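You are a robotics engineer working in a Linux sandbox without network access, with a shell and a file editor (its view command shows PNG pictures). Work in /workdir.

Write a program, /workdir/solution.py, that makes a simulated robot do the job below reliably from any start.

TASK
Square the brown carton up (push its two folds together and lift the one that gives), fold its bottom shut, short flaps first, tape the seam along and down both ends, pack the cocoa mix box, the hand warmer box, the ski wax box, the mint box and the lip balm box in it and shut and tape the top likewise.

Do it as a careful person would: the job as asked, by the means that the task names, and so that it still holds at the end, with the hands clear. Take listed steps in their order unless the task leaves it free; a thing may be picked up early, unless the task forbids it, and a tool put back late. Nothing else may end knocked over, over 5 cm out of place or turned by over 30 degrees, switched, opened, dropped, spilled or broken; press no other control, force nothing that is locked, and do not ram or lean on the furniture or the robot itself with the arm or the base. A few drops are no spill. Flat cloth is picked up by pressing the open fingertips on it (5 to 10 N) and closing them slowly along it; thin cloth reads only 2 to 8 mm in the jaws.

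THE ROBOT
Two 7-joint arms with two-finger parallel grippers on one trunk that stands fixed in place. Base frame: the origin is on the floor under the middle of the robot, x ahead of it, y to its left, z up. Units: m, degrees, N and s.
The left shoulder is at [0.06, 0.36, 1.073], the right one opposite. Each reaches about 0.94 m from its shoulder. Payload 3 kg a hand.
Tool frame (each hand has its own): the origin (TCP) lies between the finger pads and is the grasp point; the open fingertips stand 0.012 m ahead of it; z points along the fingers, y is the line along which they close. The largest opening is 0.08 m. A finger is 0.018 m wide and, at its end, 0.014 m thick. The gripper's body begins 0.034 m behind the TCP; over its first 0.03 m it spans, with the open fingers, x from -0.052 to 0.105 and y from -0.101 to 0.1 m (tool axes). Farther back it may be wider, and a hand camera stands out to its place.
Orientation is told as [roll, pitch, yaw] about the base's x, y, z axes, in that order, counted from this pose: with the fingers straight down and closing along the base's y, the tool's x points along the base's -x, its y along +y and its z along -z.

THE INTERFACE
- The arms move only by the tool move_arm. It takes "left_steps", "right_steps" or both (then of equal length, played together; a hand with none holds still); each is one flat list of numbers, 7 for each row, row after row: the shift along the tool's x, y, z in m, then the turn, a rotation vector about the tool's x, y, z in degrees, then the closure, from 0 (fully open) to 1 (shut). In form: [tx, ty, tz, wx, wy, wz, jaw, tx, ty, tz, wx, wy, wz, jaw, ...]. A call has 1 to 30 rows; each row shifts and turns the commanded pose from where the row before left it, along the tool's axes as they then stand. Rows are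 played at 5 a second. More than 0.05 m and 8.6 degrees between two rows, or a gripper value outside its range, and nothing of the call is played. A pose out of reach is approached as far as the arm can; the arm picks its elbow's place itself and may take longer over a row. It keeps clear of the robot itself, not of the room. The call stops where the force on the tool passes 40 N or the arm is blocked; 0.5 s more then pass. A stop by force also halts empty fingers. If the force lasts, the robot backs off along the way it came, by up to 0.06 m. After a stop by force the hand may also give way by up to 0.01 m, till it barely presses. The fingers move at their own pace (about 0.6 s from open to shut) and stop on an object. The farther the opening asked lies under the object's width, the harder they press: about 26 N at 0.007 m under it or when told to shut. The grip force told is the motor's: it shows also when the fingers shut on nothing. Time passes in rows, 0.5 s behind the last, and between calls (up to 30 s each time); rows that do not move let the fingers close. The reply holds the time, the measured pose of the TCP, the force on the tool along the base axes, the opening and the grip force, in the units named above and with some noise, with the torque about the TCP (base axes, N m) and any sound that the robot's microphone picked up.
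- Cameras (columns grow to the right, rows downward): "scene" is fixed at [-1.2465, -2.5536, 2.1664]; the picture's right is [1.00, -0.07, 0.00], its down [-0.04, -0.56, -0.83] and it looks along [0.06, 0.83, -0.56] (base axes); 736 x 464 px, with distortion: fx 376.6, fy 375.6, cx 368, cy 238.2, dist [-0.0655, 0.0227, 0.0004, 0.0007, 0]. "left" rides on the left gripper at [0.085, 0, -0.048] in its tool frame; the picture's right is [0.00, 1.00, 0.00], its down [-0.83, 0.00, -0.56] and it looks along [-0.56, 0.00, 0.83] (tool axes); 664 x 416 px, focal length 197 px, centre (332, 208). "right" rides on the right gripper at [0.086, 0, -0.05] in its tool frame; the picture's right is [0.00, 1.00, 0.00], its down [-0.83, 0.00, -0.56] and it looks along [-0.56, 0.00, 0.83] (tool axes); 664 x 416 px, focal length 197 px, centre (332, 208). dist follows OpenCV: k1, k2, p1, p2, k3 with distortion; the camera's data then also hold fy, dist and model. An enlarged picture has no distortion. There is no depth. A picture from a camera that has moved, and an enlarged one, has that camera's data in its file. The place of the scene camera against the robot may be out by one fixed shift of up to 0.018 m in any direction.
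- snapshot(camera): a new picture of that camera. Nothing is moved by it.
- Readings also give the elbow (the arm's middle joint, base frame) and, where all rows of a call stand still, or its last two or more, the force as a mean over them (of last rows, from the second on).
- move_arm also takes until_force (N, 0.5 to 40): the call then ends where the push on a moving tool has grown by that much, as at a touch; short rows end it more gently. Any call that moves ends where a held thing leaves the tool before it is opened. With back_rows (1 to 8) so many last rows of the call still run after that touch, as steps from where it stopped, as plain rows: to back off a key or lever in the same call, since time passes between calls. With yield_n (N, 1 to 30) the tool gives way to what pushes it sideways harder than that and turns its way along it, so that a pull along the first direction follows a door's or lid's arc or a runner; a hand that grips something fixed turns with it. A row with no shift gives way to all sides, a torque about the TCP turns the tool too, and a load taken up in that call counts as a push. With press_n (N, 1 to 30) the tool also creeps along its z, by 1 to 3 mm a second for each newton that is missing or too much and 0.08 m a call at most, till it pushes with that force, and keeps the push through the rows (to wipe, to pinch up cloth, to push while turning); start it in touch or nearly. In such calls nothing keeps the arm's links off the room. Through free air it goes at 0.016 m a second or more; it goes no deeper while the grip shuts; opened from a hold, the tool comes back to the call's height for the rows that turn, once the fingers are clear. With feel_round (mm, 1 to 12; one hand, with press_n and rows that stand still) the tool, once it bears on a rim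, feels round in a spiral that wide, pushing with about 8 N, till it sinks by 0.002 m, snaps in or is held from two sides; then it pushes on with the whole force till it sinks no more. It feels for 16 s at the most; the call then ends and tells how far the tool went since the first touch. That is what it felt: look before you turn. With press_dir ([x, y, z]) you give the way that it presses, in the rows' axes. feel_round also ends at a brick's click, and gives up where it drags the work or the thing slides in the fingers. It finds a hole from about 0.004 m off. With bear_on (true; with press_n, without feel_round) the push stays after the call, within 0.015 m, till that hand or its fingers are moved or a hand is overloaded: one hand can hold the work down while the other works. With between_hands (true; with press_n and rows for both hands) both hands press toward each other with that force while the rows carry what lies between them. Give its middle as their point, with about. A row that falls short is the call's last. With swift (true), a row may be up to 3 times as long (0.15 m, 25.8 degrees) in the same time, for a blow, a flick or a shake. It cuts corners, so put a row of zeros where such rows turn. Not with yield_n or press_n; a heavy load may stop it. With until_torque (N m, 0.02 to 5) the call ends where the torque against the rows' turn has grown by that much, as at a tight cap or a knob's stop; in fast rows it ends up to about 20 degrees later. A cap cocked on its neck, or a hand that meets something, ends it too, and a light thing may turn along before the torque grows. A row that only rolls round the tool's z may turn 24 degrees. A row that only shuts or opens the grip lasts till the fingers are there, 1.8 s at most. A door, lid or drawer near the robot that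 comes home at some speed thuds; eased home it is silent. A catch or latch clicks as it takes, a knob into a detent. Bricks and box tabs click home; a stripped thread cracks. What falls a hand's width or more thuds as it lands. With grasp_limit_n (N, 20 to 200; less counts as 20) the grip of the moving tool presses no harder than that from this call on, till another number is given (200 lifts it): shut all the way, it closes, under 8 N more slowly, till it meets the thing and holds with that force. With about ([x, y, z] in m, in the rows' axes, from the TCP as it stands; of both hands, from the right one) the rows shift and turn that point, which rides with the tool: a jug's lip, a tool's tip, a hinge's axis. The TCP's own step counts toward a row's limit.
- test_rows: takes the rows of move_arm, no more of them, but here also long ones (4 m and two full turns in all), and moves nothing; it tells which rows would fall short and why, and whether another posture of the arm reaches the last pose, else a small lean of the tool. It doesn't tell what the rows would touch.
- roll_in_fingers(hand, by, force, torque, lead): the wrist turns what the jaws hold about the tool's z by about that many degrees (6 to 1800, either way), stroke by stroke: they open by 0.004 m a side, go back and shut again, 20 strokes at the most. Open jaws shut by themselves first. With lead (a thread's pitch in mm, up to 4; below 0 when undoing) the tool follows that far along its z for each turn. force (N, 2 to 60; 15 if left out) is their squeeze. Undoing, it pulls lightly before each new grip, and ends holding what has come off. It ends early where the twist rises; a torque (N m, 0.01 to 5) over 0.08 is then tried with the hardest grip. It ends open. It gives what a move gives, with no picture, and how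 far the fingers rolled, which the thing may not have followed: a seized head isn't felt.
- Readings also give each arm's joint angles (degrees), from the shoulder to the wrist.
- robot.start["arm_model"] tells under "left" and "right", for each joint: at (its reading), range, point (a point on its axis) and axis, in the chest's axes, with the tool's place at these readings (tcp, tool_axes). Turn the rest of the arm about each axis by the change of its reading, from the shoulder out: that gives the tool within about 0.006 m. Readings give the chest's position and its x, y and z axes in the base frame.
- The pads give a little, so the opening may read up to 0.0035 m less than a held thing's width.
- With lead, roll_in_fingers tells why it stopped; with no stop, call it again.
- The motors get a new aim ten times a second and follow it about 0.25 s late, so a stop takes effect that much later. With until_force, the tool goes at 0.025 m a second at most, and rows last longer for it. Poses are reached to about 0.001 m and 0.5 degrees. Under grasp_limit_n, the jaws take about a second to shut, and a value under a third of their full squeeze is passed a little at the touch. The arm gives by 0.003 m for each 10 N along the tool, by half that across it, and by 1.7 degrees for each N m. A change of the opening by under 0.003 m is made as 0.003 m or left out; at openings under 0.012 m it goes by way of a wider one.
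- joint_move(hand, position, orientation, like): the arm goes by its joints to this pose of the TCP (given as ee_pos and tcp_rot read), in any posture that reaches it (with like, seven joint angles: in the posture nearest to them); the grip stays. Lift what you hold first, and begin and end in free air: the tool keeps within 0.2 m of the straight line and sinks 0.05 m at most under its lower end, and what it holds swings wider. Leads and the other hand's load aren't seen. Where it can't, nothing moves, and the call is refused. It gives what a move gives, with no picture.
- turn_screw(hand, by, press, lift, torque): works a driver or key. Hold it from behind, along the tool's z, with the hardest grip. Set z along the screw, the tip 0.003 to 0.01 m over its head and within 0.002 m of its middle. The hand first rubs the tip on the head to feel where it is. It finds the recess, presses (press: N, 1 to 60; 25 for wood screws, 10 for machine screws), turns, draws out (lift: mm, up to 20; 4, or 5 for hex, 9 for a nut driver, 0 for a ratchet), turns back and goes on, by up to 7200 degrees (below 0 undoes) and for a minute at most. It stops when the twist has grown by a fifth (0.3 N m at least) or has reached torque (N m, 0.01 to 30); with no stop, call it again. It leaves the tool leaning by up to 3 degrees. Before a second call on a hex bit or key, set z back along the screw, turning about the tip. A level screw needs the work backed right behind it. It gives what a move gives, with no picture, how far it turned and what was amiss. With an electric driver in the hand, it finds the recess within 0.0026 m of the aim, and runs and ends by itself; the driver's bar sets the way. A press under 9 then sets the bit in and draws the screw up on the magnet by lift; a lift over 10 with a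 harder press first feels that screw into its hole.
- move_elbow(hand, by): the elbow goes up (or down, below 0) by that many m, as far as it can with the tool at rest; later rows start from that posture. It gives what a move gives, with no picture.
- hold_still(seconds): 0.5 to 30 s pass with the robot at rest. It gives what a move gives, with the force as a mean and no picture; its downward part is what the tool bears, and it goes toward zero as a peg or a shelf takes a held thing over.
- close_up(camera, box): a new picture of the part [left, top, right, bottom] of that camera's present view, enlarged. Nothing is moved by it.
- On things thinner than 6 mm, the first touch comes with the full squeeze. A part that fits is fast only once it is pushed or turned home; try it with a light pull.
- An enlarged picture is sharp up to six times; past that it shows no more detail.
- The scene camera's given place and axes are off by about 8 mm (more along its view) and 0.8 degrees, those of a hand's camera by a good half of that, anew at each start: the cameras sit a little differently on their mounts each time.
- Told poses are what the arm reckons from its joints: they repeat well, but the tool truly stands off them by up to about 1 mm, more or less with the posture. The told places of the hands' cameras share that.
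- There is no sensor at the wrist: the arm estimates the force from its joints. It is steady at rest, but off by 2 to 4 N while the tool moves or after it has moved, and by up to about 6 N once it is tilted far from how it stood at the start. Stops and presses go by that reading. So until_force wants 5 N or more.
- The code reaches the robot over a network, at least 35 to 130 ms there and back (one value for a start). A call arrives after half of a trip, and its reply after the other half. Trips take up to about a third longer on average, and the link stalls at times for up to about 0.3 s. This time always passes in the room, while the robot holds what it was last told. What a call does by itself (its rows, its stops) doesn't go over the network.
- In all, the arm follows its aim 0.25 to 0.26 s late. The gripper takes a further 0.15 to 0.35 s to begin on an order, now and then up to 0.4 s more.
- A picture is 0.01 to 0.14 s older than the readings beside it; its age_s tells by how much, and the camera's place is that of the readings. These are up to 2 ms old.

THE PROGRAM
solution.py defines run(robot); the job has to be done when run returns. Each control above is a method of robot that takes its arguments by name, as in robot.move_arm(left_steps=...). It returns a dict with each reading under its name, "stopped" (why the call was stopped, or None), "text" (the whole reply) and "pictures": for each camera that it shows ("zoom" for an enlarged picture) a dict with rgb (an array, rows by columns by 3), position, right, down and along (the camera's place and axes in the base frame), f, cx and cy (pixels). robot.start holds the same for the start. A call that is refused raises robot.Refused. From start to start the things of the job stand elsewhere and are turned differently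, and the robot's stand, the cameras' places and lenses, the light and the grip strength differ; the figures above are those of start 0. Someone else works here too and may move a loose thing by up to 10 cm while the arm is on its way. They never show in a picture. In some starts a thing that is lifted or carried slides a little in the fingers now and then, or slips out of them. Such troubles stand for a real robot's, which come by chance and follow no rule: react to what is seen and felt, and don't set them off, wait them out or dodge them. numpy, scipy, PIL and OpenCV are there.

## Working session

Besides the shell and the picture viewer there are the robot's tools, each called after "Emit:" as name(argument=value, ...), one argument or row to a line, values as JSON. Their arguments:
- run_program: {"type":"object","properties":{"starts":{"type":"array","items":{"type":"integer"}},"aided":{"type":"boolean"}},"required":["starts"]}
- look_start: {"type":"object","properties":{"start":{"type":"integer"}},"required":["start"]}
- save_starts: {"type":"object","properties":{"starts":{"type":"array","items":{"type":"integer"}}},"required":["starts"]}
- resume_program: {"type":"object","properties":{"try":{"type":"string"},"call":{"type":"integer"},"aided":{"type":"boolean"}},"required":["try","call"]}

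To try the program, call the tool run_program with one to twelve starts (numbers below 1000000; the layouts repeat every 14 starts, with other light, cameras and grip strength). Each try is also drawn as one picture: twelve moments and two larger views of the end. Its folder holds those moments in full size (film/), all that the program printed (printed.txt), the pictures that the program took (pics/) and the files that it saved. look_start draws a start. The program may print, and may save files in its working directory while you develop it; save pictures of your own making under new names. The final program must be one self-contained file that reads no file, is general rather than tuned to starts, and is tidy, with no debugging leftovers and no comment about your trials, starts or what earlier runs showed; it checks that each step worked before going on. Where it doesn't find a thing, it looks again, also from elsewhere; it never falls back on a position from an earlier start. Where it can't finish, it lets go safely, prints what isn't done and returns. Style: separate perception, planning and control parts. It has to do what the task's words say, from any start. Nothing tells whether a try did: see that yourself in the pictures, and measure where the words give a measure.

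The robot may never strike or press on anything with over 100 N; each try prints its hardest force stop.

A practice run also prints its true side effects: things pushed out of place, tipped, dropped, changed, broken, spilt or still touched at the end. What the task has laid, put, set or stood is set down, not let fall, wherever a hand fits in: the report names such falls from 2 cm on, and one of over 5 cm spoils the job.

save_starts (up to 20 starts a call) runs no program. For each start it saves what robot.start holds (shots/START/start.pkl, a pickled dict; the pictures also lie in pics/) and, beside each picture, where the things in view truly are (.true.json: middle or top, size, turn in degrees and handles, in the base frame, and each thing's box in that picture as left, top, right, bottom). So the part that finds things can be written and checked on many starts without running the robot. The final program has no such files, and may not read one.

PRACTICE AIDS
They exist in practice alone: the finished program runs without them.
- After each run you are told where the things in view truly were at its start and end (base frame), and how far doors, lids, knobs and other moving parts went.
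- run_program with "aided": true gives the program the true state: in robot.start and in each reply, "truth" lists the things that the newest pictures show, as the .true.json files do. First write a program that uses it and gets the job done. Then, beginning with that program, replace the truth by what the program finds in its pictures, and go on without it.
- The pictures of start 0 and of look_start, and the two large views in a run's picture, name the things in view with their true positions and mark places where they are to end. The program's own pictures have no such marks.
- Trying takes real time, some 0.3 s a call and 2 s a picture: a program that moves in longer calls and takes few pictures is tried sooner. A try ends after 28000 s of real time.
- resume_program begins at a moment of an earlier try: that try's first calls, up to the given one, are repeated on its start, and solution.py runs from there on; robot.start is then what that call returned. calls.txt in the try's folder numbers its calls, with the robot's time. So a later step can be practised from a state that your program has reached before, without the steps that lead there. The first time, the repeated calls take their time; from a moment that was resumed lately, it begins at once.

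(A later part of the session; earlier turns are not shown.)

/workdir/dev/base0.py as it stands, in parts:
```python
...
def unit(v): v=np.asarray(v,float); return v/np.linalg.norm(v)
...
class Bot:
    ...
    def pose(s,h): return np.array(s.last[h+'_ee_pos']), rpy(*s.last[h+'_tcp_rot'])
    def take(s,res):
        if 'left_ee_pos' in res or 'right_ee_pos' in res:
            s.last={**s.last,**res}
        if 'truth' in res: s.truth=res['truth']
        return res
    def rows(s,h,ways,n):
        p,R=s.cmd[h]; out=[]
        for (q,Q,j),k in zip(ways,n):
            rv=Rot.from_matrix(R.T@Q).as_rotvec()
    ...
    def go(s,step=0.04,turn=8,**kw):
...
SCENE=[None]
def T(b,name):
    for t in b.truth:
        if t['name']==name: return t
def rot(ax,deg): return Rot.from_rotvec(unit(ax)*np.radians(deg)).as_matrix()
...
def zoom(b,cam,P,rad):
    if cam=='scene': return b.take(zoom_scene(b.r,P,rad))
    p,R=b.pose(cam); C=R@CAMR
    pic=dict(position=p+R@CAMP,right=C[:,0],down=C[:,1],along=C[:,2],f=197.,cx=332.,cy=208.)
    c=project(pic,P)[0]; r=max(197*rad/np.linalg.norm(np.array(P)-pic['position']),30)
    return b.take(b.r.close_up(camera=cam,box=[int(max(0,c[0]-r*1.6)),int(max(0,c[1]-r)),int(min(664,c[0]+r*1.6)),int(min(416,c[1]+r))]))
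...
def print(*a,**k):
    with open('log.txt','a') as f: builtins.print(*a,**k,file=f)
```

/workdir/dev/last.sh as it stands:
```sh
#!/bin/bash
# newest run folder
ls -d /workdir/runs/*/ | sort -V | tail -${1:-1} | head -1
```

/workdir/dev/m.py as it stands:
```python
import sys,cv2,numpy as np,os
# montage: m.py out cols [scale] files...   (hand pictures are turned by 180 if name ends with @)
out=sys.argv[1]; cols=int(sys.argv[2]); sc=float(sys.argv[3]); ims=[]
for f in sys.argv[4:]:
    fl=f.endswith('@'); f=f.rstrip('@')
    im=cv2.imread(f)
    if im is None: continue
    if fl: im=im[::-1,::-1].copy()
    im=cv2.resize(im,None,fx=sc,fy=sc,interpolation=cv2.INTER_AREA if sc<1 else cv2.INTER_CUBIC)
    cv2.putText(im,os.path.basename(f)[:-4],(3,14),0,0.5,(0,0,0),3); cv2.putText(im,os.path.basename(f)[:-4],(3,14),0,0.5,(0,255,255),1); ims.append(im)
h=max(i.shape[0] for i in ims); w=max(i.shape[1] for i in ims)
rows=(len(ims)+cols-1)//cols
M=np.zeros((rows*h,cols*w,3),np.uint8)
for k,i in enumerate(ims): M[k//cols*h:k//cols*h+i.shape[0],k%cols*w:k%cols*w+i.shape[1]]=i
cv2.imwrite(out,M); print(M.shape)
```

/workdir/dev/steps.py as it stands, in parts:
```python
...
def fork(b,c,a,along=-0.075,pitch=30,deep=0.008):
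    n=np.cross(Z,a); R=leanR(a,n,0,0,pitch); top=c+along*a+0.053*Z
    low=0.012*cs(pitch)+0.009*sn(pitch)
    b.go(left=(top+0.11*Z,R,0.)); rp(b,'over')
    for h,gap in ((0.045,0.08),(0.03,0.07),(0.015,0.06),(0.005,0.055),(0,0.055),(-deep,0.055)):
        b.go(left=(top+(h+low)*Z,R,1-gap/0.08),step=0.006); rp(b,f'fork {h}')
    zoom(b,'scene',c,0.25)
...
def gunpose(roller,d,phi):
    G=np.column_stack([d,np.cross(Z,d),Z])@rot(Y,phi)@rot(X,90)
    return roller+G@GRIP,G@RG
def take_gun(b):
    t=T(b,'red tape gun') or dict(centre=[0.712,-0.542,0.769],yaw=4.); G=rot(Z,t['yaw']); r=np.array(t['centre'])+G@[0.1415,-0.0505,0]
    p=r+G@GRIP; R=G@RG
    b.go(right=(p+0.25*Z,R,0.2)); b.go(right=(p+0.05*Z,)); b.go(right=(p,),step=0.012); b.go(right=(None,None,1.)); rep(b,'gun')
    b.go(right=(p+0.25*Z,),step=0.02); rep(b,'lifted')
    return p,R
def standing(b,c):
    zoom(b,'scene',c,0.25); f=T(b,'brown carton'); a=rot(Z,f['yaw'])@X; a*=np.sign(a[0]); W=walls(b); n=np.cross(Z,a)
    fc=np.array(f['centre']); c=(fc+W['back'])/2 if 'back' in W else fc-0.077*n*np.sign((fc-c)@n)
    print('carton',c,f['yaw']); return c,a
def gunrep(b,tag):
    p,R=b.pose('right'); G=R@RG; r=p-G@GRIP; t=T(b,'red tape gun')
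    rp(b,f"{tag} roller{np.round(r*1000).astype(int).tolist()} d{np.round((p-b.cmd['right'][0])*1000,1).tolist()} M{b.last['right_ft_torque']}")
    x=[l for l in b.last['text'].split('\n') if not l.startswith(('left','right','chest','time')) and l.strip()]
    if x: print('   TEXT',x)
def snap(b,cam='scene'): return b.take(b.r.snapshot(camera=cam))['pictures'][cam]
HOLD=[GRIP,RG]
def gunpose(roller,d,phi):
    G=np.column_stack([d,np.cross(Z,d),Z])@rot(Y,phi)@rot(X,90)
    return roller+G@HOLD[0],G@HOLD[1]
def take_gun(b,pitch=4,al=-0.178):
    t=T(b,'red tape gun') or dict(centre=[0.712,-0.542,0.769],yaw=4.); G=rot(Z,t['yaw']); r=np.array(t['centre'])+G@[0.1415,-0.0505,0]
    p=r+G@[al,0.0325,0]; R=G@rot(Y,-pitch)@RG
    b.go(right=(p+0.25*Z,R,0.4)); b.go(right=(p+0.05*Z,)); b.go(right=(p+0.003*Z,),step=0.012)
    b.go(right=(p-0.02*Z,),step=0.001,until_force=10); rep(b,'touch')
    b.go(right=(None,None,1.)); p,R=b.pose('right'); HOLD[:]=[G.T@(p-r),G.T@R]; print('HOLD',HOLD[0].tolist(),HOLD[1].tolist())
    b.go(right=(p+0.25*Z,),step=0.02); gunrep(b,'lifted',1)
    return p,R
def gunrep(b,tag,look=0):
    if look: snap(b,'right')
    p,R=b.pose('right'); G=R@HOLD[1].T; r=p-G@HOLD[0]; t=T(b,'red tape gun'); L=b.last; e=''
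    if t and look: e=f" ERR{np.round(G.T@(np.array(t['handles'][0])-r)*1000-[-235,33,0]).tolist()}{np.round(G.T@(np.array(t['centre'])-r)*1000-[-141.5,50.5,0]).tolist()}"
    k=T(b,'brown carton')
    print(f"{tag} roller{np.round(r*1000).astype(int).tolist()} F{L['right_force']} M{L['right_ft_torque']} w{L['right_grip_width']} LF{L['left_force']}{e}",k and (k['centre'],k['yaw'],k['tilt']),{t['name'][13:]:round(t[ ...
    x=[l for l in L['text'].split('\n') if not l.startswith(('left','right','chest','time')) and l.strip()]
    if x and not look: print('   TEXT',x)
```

```bash
cd /workdir; P=$(dev/last.sh); grep -v ^fork $P/log.txt | cut -c1-250; cat $P/printed.txt; tail -1 $P/calls.txt; python3 dev/m.py v/a.png 2 0.9 $(ls $P/pics/*zoom.png | tail -3) $(ls $P/pics/*right.png | tail -1)
```

```text
touch: t=170.2 right p=[0.677, -0.5632, 0.7568] r=[-0.1, -3.9, 4.2] F=[0.6, -1.5, -1.0] M=[0.3, -0.04, 0.1] w=0.0483 g=0.0 q=[-29.2, 44.7, 10.7, 104.5, -12.5, 28.2, -15.0] ["stopped in row 24 (right hand): the force on the tool changed by as much as 
HOLD [-0.1778796277077204, 0.031992631525588205, -0.0121] [[-0.9976827592759372, -0.0017453283658983066, 0.06801518707206271], [-0.0017412866720625643, 0.9999984769132878, 0.000118709016112877], [-0.06801529066524815, -4.336808689942018e-19, -0.99768
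lifted roller[856, -582, 1017] F[0.7, -0.8, -4.1] M[0.02, 0.39, -0.06] w0.022 LF[-1.1, -0.4, 1.3] ERR[3.0, -2.0, 7.0][3.0, -2.0, -6.0] ([0.683, 0.011, 0.866], 166.0, 90) {'front bottom flap': 45, 'back bottom flap': 34} 
carton [ 0.6635 -0.063   0.866 ] 166.0
over | l[590,-45,1029] F[-2,2,1] r[676,-562,1006] F[-1,-1,-4] bB34 fB45 l wall89 lB87 rB86 ([0.683, 0.011, 0.866], 166.0, 90) 
carton [ 0.6635 -0.0615  0.866 ] 165.0
over roller[812, -102, 967] F[1.7, -3.4, -4.4] M[0.18, 0.02, 0.21] w0.022 LF[-3.4, -1.2, 18.3] ERR[4.0, -1.0, 7.0][4.0, -1.0, -5.0] ([0.683, 0.012, 0.866], 165.0, 90) {} 
0.035 -0.05 100 roller[807, -100, 866] F[2.2, -2.3, -6.2] M[0.23, 0.21, 0.2] w0.022 LF[-3.9, 0.8, 18.7] ([0.683, 0.012, 0.866], 165.0, 90) {} 
0.018 -0.05 100 roller[791, -97, 867] F[2.2, -1.4, -5.3] M[0.27, 0.16, 0.19] w0.022 LF[-2.9, 0.2, 17.7] ([0.683, 0.012, 0.866], 165.0, 90) {} 
0.012 -0.05 100 roller[786, -95, 866] F[2.9, -2.0, -5.1] M[0.18, -0.01, 0.21] w0.022 LF[-3.2, 0.0, 18.0] ([0.683, 0.012, 0.866], 165.0, 90) {} 
0.006 -0.05 100 roller[785, -94, 866] F[5.4, -3.7, -5.7] M[-0.02, -0.51, -0.02] w0.022 LF[-3.0, -0.1, 17.9] ([0.683, 0.012, 0.866], 165.0, 90) {} 
0.0 -0.05 100 roller[779, -93, 865] F[6.8, -2.8, -4.1] M[-0.06, -0.55, 0.09] w0.0224 LF[-3.5, 0.2, 17.9] ([0.683, 0.012, 0.866], 165.0, 90) {} 
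0 -0.035 100 roller[779, -93, 881] F[4.8, -3.2, -6.0] M[0.06, -0.58, -0.06] w0.0224 LF[-3.2, 0.0, 18.0] ERR[5.0, -3.0, 7.0][3.0, 1.0, -4.0] ([0.683, 0.012, 0.866], 165.0, 90) {} 
0 -0.02 100 roller[779, -93, 896] F[6.8, -2.5, -5.7] M[0.06, -0.44, 0.06] w0.0224 LF[-3.2, 0.1, 17.8] ERR[5.0, -3.0, 8.0][3.0, 1.0, -4.0] ([0.683, 0.012, 0.866], 165.0, 90) {} 
0 -0.005 100 roller[779, -93, 910] F[5.2, -2.7, -4.6] M[-0.12, -0.57, -0.08] w0.0224 LF[-3.1, -0.1, 17.8] ERR[5.0, -3.0, 7.0][4.0, 1.0, -4.0] ([0.683, 0.012, 0.866], 165.0, 90) {} 
-0.002 0.003 97 roller[777, -93, 919] F[6.4, -2.8, -5.8] M[-0.1, -0.7, 0.19] w0.0228 LF[-3.1, -0.2, 17.9] ([0.683, 0.012, 0.866], 165.0, 90) {} 
-0.008 0.004 92 roller[772, -92, 921] F[8.1, -3.0, -4.1] M[-0.01, -0.62, 0.11] w0.0232 LF[-3.6, 0.3, 18.2] ERR[6.0, -4.0, 7.0][3.0, 2.0, -5.0] ([0.683, 0.012, 0.867], 165.0, 90) {} 
-0.02 0.003 88 roller[760, -88, 920] F[7.7, -4.1, -2.4] M[-0.09, -0.84, 0.0] w0.0243 LF[-3.2, -0.1, 17.2] ERR[6.0, -8.0, 7.0][3.0, 4.0, -4.0] ([0.683, 0.012, 0.866], 165.0, 90) {} 
-0.04 0.003 84 roller[743, -83, 922] F[8.0, -4.1, -2.5] M[-0.13, -0.81, 0.02] w0.0266 LF[-3.8, -0.3, 17.6] ERR[8.0, -12.0, 7.0][1.0, 8.0, -4.0] ([0.683, 0.012, 0.866], 165.0, 90) {} 
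-0.06 0.003 80 roller[725, -79, 923] F[8.7, -3.9, -0.4] M[-0.07, -1.14, 0.07] w0.0277 LF[-3.3, -0.7, 16.9] ERR[10.0, -15.0, 8.0][0.0, 10.0, -5.0] ([0.683, 0.012, 0.866], 165.0, 90) {} 
-0.08 0.003 80 roller[703, -71, 926] F[2.6, -1.6, 7.0] M[-0.01, -0.79, -0.14] w0.0293 LF[-2.0, -1.4, 16.1] ERR[11.0, -17.0, 7.0][-0.0, 13.0, -4.0] ([0.683, 0.012, 0.866], 165.0, 90) {} 
158 214.9 s close_up
(830, 1324, 3)
```

View /workdir/v/a.png

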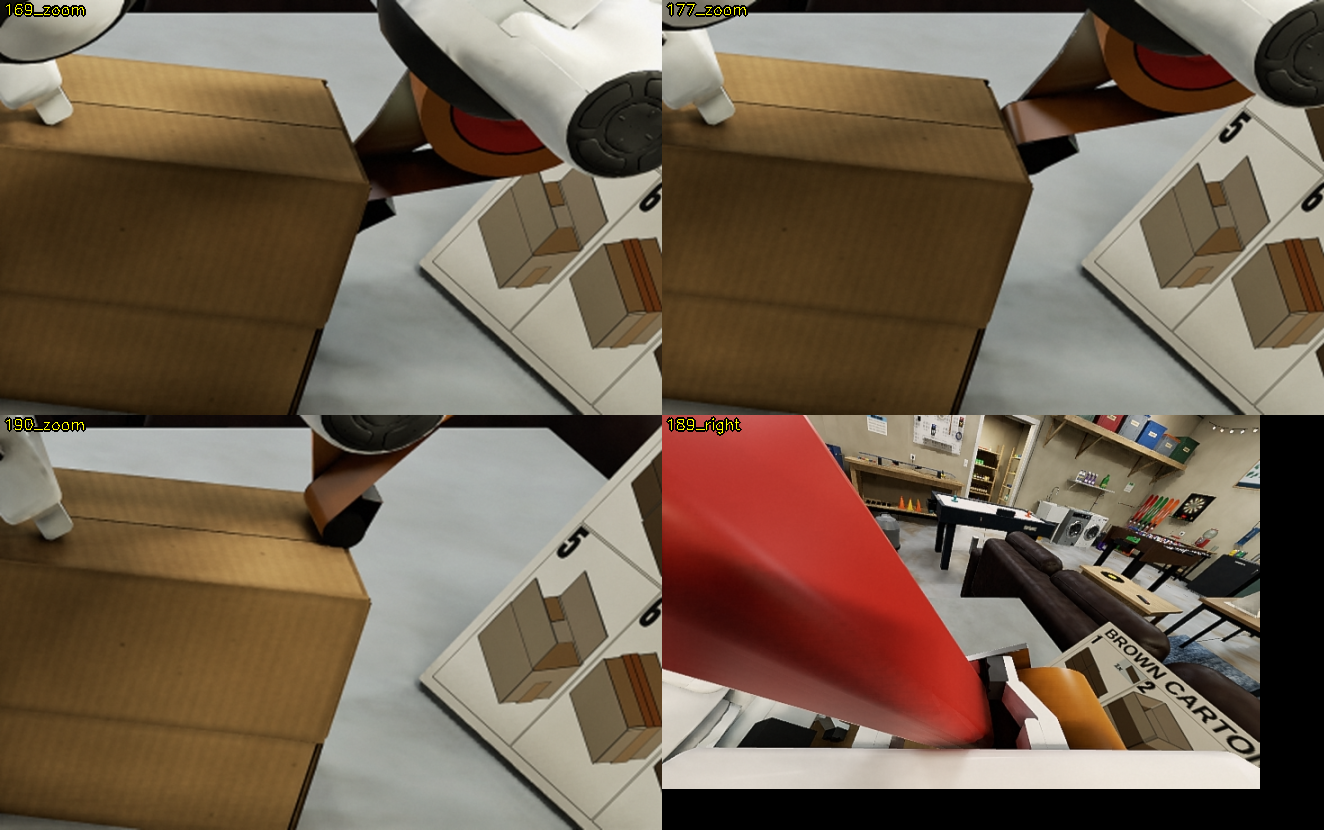

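```bash
cd /workdir; cat >> dev/steps.py <<'E'
def calib(b):
    snap(b,'right'); t=T(b,'red tape gun'); p,R=b.pose('right'); G=R@HOLD[1].T
    h,c=np.array(t['handles'][0]),np.array(t['centre']); h0,c0=np.array([-0.235,0.033,0]),np.array([-0.1415,0.0505,0])
    u0=unit(G@(c0-h0)); u1=unit(c-h); ax=np.cross(u0,u1); G=Rot.from_rotvec(ax).as_matrix()@G
    r=(h+c)/2-G@(h0+c0)/2; HOLD[:]=[G.T@(p-r),G.T@R]; print('calib',np.degrees(R.T@ax).round(1),HOLD[0].round(4).tolist(),HOLD[1].round(5).tolist())
E
cat dev/base0.py dev/steps.py - > solution.py <<'E'
def run(robot):
    b=Bot(robot); SCENE[0]=snap(b); c=np.array([0.66,-0.06,0.866])
    take_gun(b,pitch=10); calib(b)
    c,a=standing(b,c); fork(b,c,a,pitch=40); c,a=standing(b,c)
    far=c+0.1135*a+0.053*Z
    def to(s,h,phi,step=0.005,look=0): b.go(right=gunpose(far+s*a+h*Z,a,phi),step=step,turn=6); gunrep(b,f'{s} {h} {phi}',look)
    p,R=gunpose(far+0.04*a+0.05*Z,a,100)
    b.go(right=[(p+[-0.1,-0.25,0],R),(p,R)],step=0.03,turn=5); gunrep(b,'over',1)
    to(0.035,-0.05,100,0.015)
    for s in (0.018,0.012,0.007): to(s,-0.05,100,0.003)
    for h in (-0.025,0): to(0.007,h,100,look=1)
    zoom(b,'scene',far,0.12)
    to(0.005,0.008,97); to(0.0,0.012,92,look=1); to(-0.008,0.010,85)
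    for s,h in ((-0.015,0.006),(-0.04,0.004),(-0.06,0.002),(-0.08,0.002)): to(s,h,80,look=1)
    zoom(b,'scene',far,0.12)
E
```

```text
(no output)
```

Emit:
resume_program(
  try="026_start5",
  call=111,
  aided=true,
)

```text
start 5: the program ran to its end; ended at 214 s after 44 calls; force stops 0; side effects: parcel back bottom is still touched; parcel front bottom is still touched; parcel gun is still touched; picture: runs/032_start5/film.png
truly, at the start (base frame, m): brown carton middle [0.722, -0.046, 0.742], turned -89.0 degrees; cocoa mix box middle [0.803, 0.141, 0.758], turned 126.0 degrees; brown carton inside top [0.678, -0.047, 0.818], turned -89.0 degrees; hand warmer box middle [0.748, 0.326, 0.758], turned 120.0 degrees; ski wax box middle [0.673, 0.176, 0.754], turned -122.0 degrees; mint box middle [0.762, -0.386, 0.752], turned -169.0 degrees; lip balm box middle [0.857, -0.359, 0.751], turned 71.0 degrees; brown carton back bottom flap middle [0.637, -0.198, 0.751], turned to 0.0 degrees (shut 90.0, open 0.0); brown carton back wall middle [0.725, -0.196, 0.751], turned to 178.0 degrees (shut 90.0, open 0.0); brown carton back top flap middle [0.814, -0.194, 0.751], turned to 0.0 degrees (shut 90.0, open 0.0); brown carton front bottom flap middle [0.634, -0.048, 0.742], turned to 0.0 degrees (shut 90.0, open 0.0); brown carton left bottom flap middle [0.637, -0.013, 0.748], turned to 0.0 degrees (shut 90.0, open 0.0); brown carton left wall middle [0.722, -0.011, 0.748], turned to 2.0 degrees (shut 90.0, open 0.0); brown carton left top flap middle [0.807, -0.01, 0.748], turned to 0.0 degrees (shut 90.0, open 0.0); brown carton front top flap middle [0.811, -0.045, 0.742], turned to 0.0 degrees (shut 90.0, open 0.0); red tape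 gun middle [0.712, -0.542, 0.769], turned 4.0 degrees
truly, at the end (base frame, m): brown carton middle [0.683, 0.012, 0.866], turned 165.0 degrees; cocoa mix box middle [0.803, 0.141, 0.758], turned 126.0 degrees; brown carton inside top [0.664, -0.062, 0.911], turned 165.0 degrees; hand warmer box middle [0.748, 0.326, 0.758], turned 120.0 degrees; ski wax box middle [0.673, 0.176, 0.754], turned -122.0 degrees; mint box middle [0.762, -0.386, 0.752], turned -169.0 degrees; lip balm box middle [0.857, -0.359, 0.751], turned 71.0 degrees; brown carton right bottom flap middle [0.592, -0.044, 0.913], turned to 90.0 degrees (shut 90.0, open 0.0); red tape gun middle [0.736, -0.079, 1.077], turned -16.0 degrees; brown carton right wall middle [0.555, -0.034, 0.866], turned to 89.8 degrees (shut 90.0, open 0.0); brown carton back bottom flap middle [0.654, -0.1, 0.917], turned to 90.3 degrees (shut 90.0, open 0.0); brown carton front bottom flap middle [0.674, -0.025, 0.917], turned to 90.3 degrees (shut 90.0, open 0.0); brown carton back wall middle [0.644, -0.137, 0.866], turned to 90.2 degrees (shut 90.0, open 0.0); brown carton left bottom flap middle [0.735, -0.081, 0.913], turned to 90.0 degrees (shut 90.0, open 0.0); brown carton right top flap middle [0.555, -0.034, 0.782], turned to 0.1 degrees (shut 90.0, open 0.0); brown carton back top flap middle [0.644, -0.136, 0.778], turned to 1.8 degrees (shut 90.0, open 0.0)
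truly, parts that move: brown carton back bottom flap turns from 90 (shut) to 0 (open) degrees: 0 at the start, 0 to 90.3 on the way, 90.3 at the end; brown carton back wall turns from 90 (shut) to 0 (open) degrees: 178 at the start, 90.2 to 178 on the way, 90.2 at the end; brown carton back top flap turns from 90 (shut) to 0 (open) degrees: 0 at the start, 0 to 2 on the way, 1.8 at the end; brown carton front bottom flap turns from 90 (shut) to 0 (open) degrees: 0 at the start, 0 to 90.3 on the way, 90.3 at the end; brown carton left bottom flap turns from 90 (shut) to 0 (open) degrees: 0 at the start, 0 to 90 on the way, 90 at the end; brown carton left wall turns from 90 (shut) to 0 (open) degrees: 2 at the start, 2 to 89.8 on the way, 89.8 at the end; brown carton left top flap turns from 90 (shut) to 0 (open) degrees: 0 at the start, 0 to 0 on the way, 0 at the end; brown carton front top flap turns from 90 (shut) to 0 (open) degrees: 0 at the start, 0 to 1 on the way, 1 at the end
```

```bash
cd /workdir; P=$(dev/last.sh); grep -v ^fork $P/log.txt | cut -c1-250; cat $P/printed.txt; tail -1 $P/calls.txt; python3 dev/m.py v/a.png 2 0.9 $(ls $P/pics/*zoom.png | tail -2)
```

```text
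touch: t=170.6 right p=[0.6764, -0.5641, 0.7572] r=[0.3, -10.0, 4.0] F=[1.0, -0.9, -1.2] M=[0.16, 0.07, 0.02] w=0.0486 g=0.1 q=[-29.7, 43.8, 10.5, 108.7, -7.7, 19.2, -19.6] ["stopped in row 24 (right hand): the force on the tool changed by as much as
HOLD [-0.17866372765317945, 0.03224794951463545, -0.0121] [[-0.9848077530122082, 2.9171620143796665e-18, 0.1736481776669304], [1.1307945252907613e-17, 1.0000000000000002, -1.468947688006531e-18], [-0.17364817766693036, 0.0, -0.9848077530122081]]
lifted roller[856, -579, 1016] F[0.9, -1.0, -5.2] M[0.04, 0.41, 0.03] w0.022 LF[-2.7, -0.6, 0.2] ERR[1.0, -1.0, 1.0][1.0, -1.0, 1.0] ([0.683, 0.011, 0.866], 166.0, 90) {'front bottom flap': 45, 'back bottom flap': 34} 
calib [0.  0.1 0. ] [-0.1801, 0.0336, -0.0127] [[-0.98464, -0.00049, 0.17461], [-0.00046, 1.0, 0.00027], [-0.17461, 0.00018, -0.98464]]
carton [ 0.6635 -0.063   0.866 ] 166.0
over | l[590,-44,1028] F[-2,0,1] r[676,-559,1006] F[1,-1,-4] bB34 fB45 l wall89 lB87 rB86 ([0.683, 0.011, 0.866], 166.0, 90) 
carton [ 0.6635 -0.062   0.866 ] 165.0
over roller[812, -99, 964] F[2.0, -3.4, -4.3] M[0.3, 0.0, 0.25] w0.022 LF[-2.8, -1.0, 17.3] ERR[1.0, 1.0, -0.0][1.0, 1.0, 0.0] ([0.683, 0.012, 0.866], 165.0, 90) {} 
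0.035 -0.05 100 roller[807, -99, 864] F[2.0, -2.4, -5.4] M[0.28, 0.28, 0.16] w0.022 LF[-3.1, -0.2, 17.7] ([0.683, 0.012, 0.866], 165.0, 90) {} 
0.018 -0.05 100 roller[791, -94, 863] F[2.4, -1.4, -5.6] M[0.3, 0.14, 0.16] w0.022 LF[-2.9, 0.2, 17.5] ([0.683, 0.012, 0.866], 165.0, 90) {} 
0.012 -0.05 100 roller[785, -93, 863] F[2.1, -2.0, -5.3] M[0.31, 0.13, 0.12] w0.022 LF[-3.0, 0.2, 17.6] ([0.683, 0.012, 0.866], 165.0, 90) {} 
0.007 -0.05 100 roller[784, -93, 862] F[5.6, -2.9, -5.3] M[0.12, -0.51, 0.15] w0.022 LF[-2.9, 0.0, 17.5] ([0.683, 0.012, 0.866], 165.0, 90) {} 
0.007 -0.025 100 roller[783, -94, 888] F[4.6, -2.5, -4.7] M[0.21, -0.27, 0.08] w0.022 LF[-3.0, 0.1, 17.6] ERR[2.0, 1.0, 0.0][1.0, 2.0, 1.0] ([0.683, 0.012, 0.866], 165.0, 90) {} 
0.007 0 100 roller[783, -93, 912] F[5.9, -2.4, -6.1] M[0.11, -0.47, 0.26] w0.022 LF[-3.2, 0.0, 17.8] ERR[1.0, 0.0, 0.0][1.0, 1.0, 1.0] ([0.683, 0.012, 0.866], 165.0, 90) {} 
0.005 0.008 97 roller[781, -92, 921] F[5.8, -2.1, -3.9] M[0.21, -0.36, 0.03] w0.022 LF[-2.7, 0.0, 17.5] ([0.683, 0.012, 0.866], 165.0, 90) {} 
   TEXT ['heard: rip']
0.0 0.012 92 roller[775, -90, 926] F[4.6, -1.9, -0.8] M[0.17, 0.07, 0.09] w0.022 LF[-2.5, 0.0, 17.3] ERR[1.0, -0.0, 0.0][1.0, 1.0, 0.0] ([0.683, 0.012, 0.866], 165.0, 90) {} 
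-0.008 0.01 85 roller[771, -88, 926] F[8.0, -3.3, 2.8] M[0.1, -0.54, 0.23] w0.0224 LF[-2.7, -0.3, 17.1] ([0.683, 0.012, 0.866], 165.0, 90) {} 
-0.015 0.006 80 roller[765, -87, 924] F[6.6, -3.1, 5.8] M[0.06, -0.84, 0.11] w0.0232 LF[-2.8, -0.2, 17.6] ERR[1.0, -3.0, 0.0][0.0, 4.0, 0.0] ([0.683, 0.012, 0.866], 165.0, 90) {} 
-0.04 0.004 80 roller[742, -81, 922] F[7.1, -2.9, 3.0] M[0.26, -0.96, 0.2] w0.0258 LF[-2.6, -0.6, 17.0] ERR[4.0, -9.0, 1.0][-1.0, 9.0, -0.0] ([0.683, 0.012, 0.866], 165.0, 90) {} 
-0.06 0.002 80 roller[724, -76, 919] F[8.0, -2.1, 3.2] M[0.05, -1.23, 0.02] w0.0281 LF[-2.8, -0.8, 17.1] ERR[7.0, -14.0, 1.0][-2.0, 12.0, -0.0] ([0.683, 0.012, 0.866], 165.0, 90) {} 
-0.08 0.002 80 roller[705, -72, 920] F[5.2, -2.8, 3.2] M[-0.04, -1.03, 0.1] w0.0304 LF[-1.8, -1.1, 16.6] ERR[8.0, -17.0, 1.0][-4.0, 15.0, 0.0] ([0.683, 0.012, 0.866], 165.0, 90) {} 
155 214.3 s close_up
(415, 1324, 3)
```

View /workdir/v/a.png

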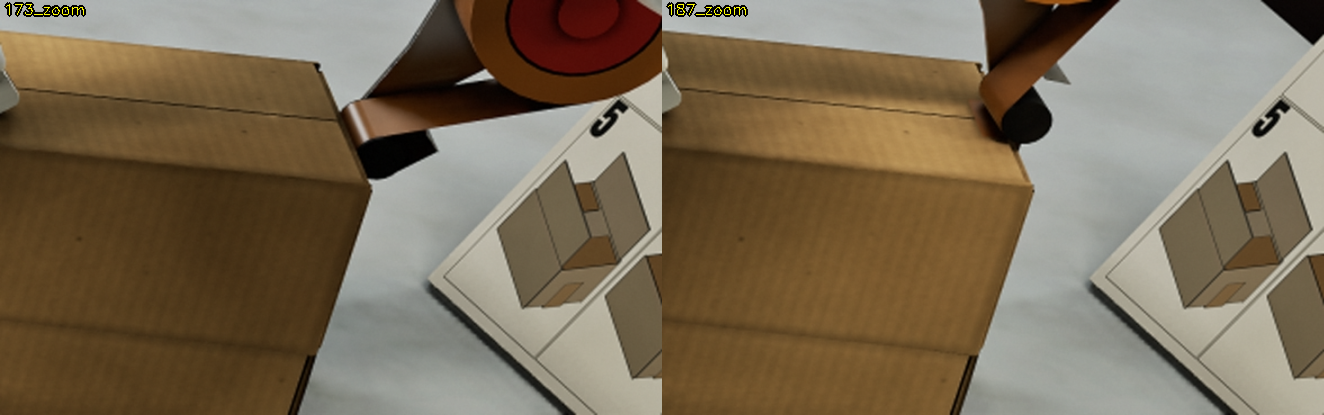

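```bash
cd /workdir; python3 - <<'E'
s=open('dev/base0.py').read()
s=s.replace("        if 'truth' in res: s.truth=res['truth']\n","        if 'truth' in res: s.truth=res['truth']\n        for l in res['text'].split('\\n'):\n            if 'heard' in l: print('   SOUND',l)\n")
open('dev/base0.py','w').write(s)
s=open('dev/steps.py').read()
s=s.replace("""    x=[l for l in L['text'].split('\\n') if not l.startswith(('left','right','chest','time')) and l.strip()]
    if x and not look: print('   TEXT',x)
""","")
open('dev/steps.py','w').write(s)
E
cat dev/base0.py dev/steps.py - > solution.py <<'E'
def run(robot):
    b=Bot(robot); SCENE[0]=snap(b); c=np.array([0.6635,-0.062,0.866]); a=rot(Z,-15)@X
    HOLD[:]=[np.array([-0.1787,0.0323,-0.0121]),rot(Y,-10)@RG]
    far=c+0.1135*a+0.053*Z
    def to(s,h,phi,step=0.005,look=0): b.go(right=gunpose(far+s*a+(h+0.003)*Z,a,phi),step=step,turn=6); gunrep(b,f'{s} {h} {phi}',look)
    to(0.035,-0.05,100,0.015)
    for s in (0.018,0.012,0.007): to(s,-0.05,100,0.003)
    for h in (-0.04,-0.03,-0.02,-0.01,0): to(0.007,h,100)
    to(0.006,0.008,97); to(0.0,0.014,92,look=1); to(-0.008,0.016,85); to(-0.015,0.014,80,look=1)
    zoom(b,'scene',far,0.12)
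    for s,h in ((-0.02,0.010),(-0.03,0.008),(-0.045,0.008),(-0.06,0.008),(-0.08,0.008)): to(s,h,75,look=1)
    zoom(b,'scene',far,0.12)
E
grep -n . runs/032_start5/calls.txt | sed -n '128,142p' | paste - - - -
```

```text
128:128 184.8 s move_arm	129:129 185.0 s close_up	130:130 185.1 s close_up	131:131 191.6 s move_arm
132:132 193.6 s move_arm	133:133 193.6 s snapshot	134:134 195.6 s move_arm	135:135 197.3 s move_arm
136:136 198.2 s move_arm	137:137 199.2 s move_arm	138:138 200.7 s move_arm	139:139 200.8 s snapshot
140:140 202.5 s move_arm	141:141 202.6 s snapshot	142:142 202.7 s close_up	
```

Emit:
resume_program(
  try="032_start5",
  call=133,
  aided=true,
)

```text
start 5: the program ran to its end; ended at 218 s after 28 calls; force stops 0; side effects: parcel back bottom is still touched; parcel front bottom is still touched; parcel gun is still touched; picture: runs/033_start5/film.png
truly, at the start (base frame, m): brown carton middle [0.722, -0.046, 0.742], turned -89.0 degrees; cocoa mix box middle [0.803, 0.141, 0.758], turned 126.0 degrees; brown carton inside top [0.678, -0.047, 0.818], turned -89.0 degrees; hand warmer box middle [0.748, 0.326, 0.758], turned 120.0 degrees; ski wax box middle [0.673, 0.176, 0.754], turned -122.0 degrees; mint box middle [0.762, -0.386, 0.752], turned -169.0 degrees; lip balm box middle [0.857, -0.359, 0.751], turned 71.0 degrees; brown carton back bottom flap middle [0.637, -0.198, 0.751], turned to 0.0 degrees (shut 90.0, open 0.0); brown carton back wall middle [0.725, -0.196, 0.751], turned to 178.0 degrees (shut 90.0, open 0.0); brown carton back top flap middle [0.814, -0.194, 0.751], turned to 0.0 degrees (shut 90.0, open 0.0); brown carton front bottom flap middle [0.634, -0.048, 0.742], turned to 0.0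 degrees (shut 90.0, open 0.0); brown carton left bottom flap middle [0.637, -0.013, 0.748], turned to 0.0 degrees (shut 90.0, open 0.0); brown carton left wall middle [0.722, -0.011, 0.748], turned to 2.0 degrees (shut 90.0, open 0.0); brown carton left top flap middle [0.807, -0.01, 0.748], turned to 0.0 degrees (shut 90.0, open 0.0); brown carton front top flap middle [0.811, -0.045, 0.742], turned to 0.0 degrees (shut 90.0, open 0.0); red tape gun middle [0.712, -0.542, 0.769], turned 4.0 degrees
truly, at the end (base frame, m): brown carton middle [0.683, 0.012, 0.866], turned 165.0 degrees; cocoa mix box middle [0.803, 0.141, 0.758], turned 126.0 degrees; brown carton inside top [0.664, -0.062, 0.911], turned 165.0 degrees; hand warmer box middle [0.748, 0.326, 0.758], turned 120.0 degrees; ski wax box middle [0.673, 0.176, 0.754], turned -122.0 degrees; mint box middle [0.762, -0.386, 0.752], turned -169.0 degrees; lip balm box middle [0.857, -0.359, 0.751], turned 71.0 degrees; brown carton right bottom flap middle [0.592, -0.044, 0.913], turned to 90.0 degrees (shut 90.0, open 0.0); red tape gun middle [0.706, -0.074, 1.08], turned -16.0 degrees; brown carton right wall middle [0.555, -0.034, 0.866], turned to 89.8 degrees (shut 90.0, open 0.0); brown carton back bottom flap middle [0.654, -0.1, 0.917], turned to 90.3 degrees (shut 90.0, open 0.0); brown carton front bottom flap middle [0.674, -0.025, 0.917], turned to 90.3 degrees (shut 90.0, open 0.0); brown carton back wall middle [0.644, -0.137, 0.866], turned to 90.2 degrees (shut 90.0, open 0.0); brown carton left bottom flap middle [0.735, -0.081, 0.913], turned to 90.0 degrees (shut 90.0, open 0.0); brown carton right top flap middle [0.555, -0.034, 0.782], turned to 0.1 degrees (shut 90.0, open 0.0);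 brown carton back top flap middle [0.644, -0.136, 0.778], turned to 1.6 degrees (shut 90.0, open 0.0)
truly, parts that move: brown carton back bottom flap turns from 90 (shut) to 0 (open) degrees: 0 at the start, 0 to 90.3 on the way, 90.3 at the end; brown carton back wall turns from 90 (shut) to 0 (open) degrees: 178 at the start, 90.2 to 178 on the way, 90.2 at the end; brown carton back top flap turns from 90 (shut) to 0 (open) degrees: 0 at the start, 0 to 2 on the way, 1.6 at the end; brown carton front bottom flap turns from 90 (shut) to 0 (open) degrees: 0 at the start, 0 to 90.3 on the way, 90.3 at the end; brown carton left bottom flap turns from 90 (shut) to 0 (open) degrees: 0 at the start, 0 to 90 on the way, 90 at the end; brown carton left wall turns from 90 (shut) to 0 (open) degrees: 2 at the start, 2 to 2 on the way, 2 at the end; brown carton left top flap turns from 90 (shut) to 0 (open) degrees: 0 at the start, 0 to 0 on the way, 0 at the end; brown carton front top flap turns from 90 (shut) to 0 (open) degrees: 0 at the start, 0 to 1 on the way, 1 at the end
```

```bash
cd /workdir; P=$(dev/last.sh); grep -v ^fork $P/log.txt | cut -c1-190; cat $P/printed.txt; tail -1 $P/calls.txt; python3 dev/m.py v/a.png 2 0.9 $(ls $P/pics/*zoom.png | tail -2)
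```

```text
0.035 -0.05 100 roller[806, -100, 872] F[1.8, -2.4, -5.7] M[0.27, 0.24, 0.18] w0.022 LF[-3.2, 0.1, 17.7] ([0.683, 0.012, 0.866], 165.0, 90) {} 
0.018 -0.05 100 roller[790, -95, 873] F[1.8, -1.3, -5.2] M[0.31, 0.2, 0.13] w0.022 LF[-2.7, -0.1, 17.4] ([0.683, 0.012, 0.866], 165.0, 90) {} 
0.012 -0.05 100 roller[786, -95, 872] F[4.0, -2.2, -5.5] M[0.25, -0.22, 0.27] w0.022 LF[-2.9, -0.1, 17.7] ([0.683, 0.012, 0.866], 165.0, 90) {} 
   SOUND heard: rip
0.007 -0.05 100 roller[784, -95, 871] F[6.1, -2.7, -4.8] M[0.04, -0.58, 0.25] w0.022 LF[-3.0, 0.2, 17.8] ([0.683, 0.012, 0.866], 165.0, 90) {} 
0.007 -0.04 100 roller[784, -95, 880] F[5.6, -2.1, -5.2] M[-0.07, -0.43, 0.14] w0.022 LF[-3.2, 0.1, 17.7] ([0.683, 0.012, 0.866], 165.0, 90) {} 
   SOUND heard: rip
0.007 -0.03 100 roller[783, -95, 892] F[6.2, -2.7, -5.8] M[0.11, -0.39, 0.3] w0.022 LF[-3.0, 0.2, 17.5] ([0.683, 0.012, 0.866], 165.0, 90) {} 
0.007 -0.02 100 roller[783, -95, 900] F[6.1, -2.3, -6.3] M[0.14, -0.43, 0.34] w0.022 LF[-3.2, 0.0, 17.8] ([0.683, 0.012, 0.866], 165.0, 90) {} 
   SOUND heard: rip
0.007 -0.01 100 roller[783, -95, 911] F[5.7, -1.8, -6.6] M[-0.02, -0.49, 0.0] w0.022 LF[-3.2, 0.1, 17.7] ([0.683, 0.012, 0.866], 165.0, 90) {} 
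0.007 0 100 roller[782, -95, 922] F[3.2, -2.1, -3.7] M[0.09, -0.16, -0.17] w0.022 LF[-3.6, 0.5, 18.0] ([0.683, 0.012, 0.866], 165.0, 90) {} 
0.006 0.008 97 roller[778, -92, 930] F[1.5, -1.6, -5.6] M[0.06, 0.12, 0.18] w0.022 LF[-3.1, 0.5, 17.8] ([0.683, 0.012, 0.866], 165.0, 90) {} 
0.0 0.014 92 roller[772, -92, 936] F[3.1, -1.8, -4.7] M[0.26, 0.37, 0.11] w0.022 LF[-3.1, 0.1, 17.5] ERR[3.0, -0.0, 0.0][3.0, -1.0, 0.0] ([0.683, 0.012, 0.866], 165.0, 90) {} 
-0.008 0.016 85 roller[764, -90, 939] F[0.9, -2.4, -5.0] M[0.2, 0.25, -0.11] w0.022 LF[-2.9, 0.2, 17.7] ([0.683, 0.012, 0.866], 165.0, 90) {} 
-0.015 0.014 80 roller[757, -87, 936] F[2.2, -2.5, -4.8] M[0.17, 0.34, 0.04] w0.022 LF[-2.4, -0.4, 17.0] ERR[3.0, -1.0, 1.0][3.0, -1.0, 1.0] ([0.683, 0.012, 0.866], 165.0, 90) {} 
   SOUND heard: rip
-0.02 0.01 75 roller[751, -86, 933] F[2.9, -1.6, -0.5] M[0.42, 0.36, 0.21] w0.022 LF[-2.1, -0.5, 16.9] ERR[3.0, -0.0, 1.0][3.0, -1.0, 2.0] ([0.683, 0.012, 0.866], 165.0, 90) {} 
-0.03 0.008 75 roller[744, -84, 933] F[2.6, -1.9, 4.3] M[0.02, -0.08, 0.01] w0.022 LF[-2.3, -0.6, 17.1] ERR[2.0, -1.0, 1.0][3.0, -1.0, 1.0] ([0.683, 0.012, 0.866], 165.0, 90) {} 
   SOUND heard: rip
-0.045 0.008 75 roller[729, -80, 933] F[1.8, -2.4, 2.0] M[0.25, 0.08, 0.01] w0.022 LF[-2.3, -0.4, 17.1] ERR[3.0, -1.0, 1.0][3.0, -0.0, 1.0] ([0.683, 0.012, 0.866], 165.0, 90) {} 
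   SOUND heard: rip
-0.06 0.008 75 roller[714, -75, 933] F[3.7, -2.9, 2.6] M[0.13, -0.04, 0.21] w0.022 LF[-2.0, -0.6, 17.1] ERR[3.0, -1.0, 1.0][3.0, -1.0, 1.0] ([0.683, 0.012, 0.866], 165.0, 90) {} 
   SOUND heard: rip
-0.08 0.008 75 roller[696, -71, 933] F[3.7, -1.9, 2.4] M[0.03, 0.11, 0.06] w0.022 LF[-2.5, -0.4, 17.0] ERR[3.0, -0.0, 1.0][3.0, -1.0, 1.0] ([0.683, 0.012, 0.866], 165.0, 90) {} 
161 218.4 s close_up
(415, 1324, 3)
```

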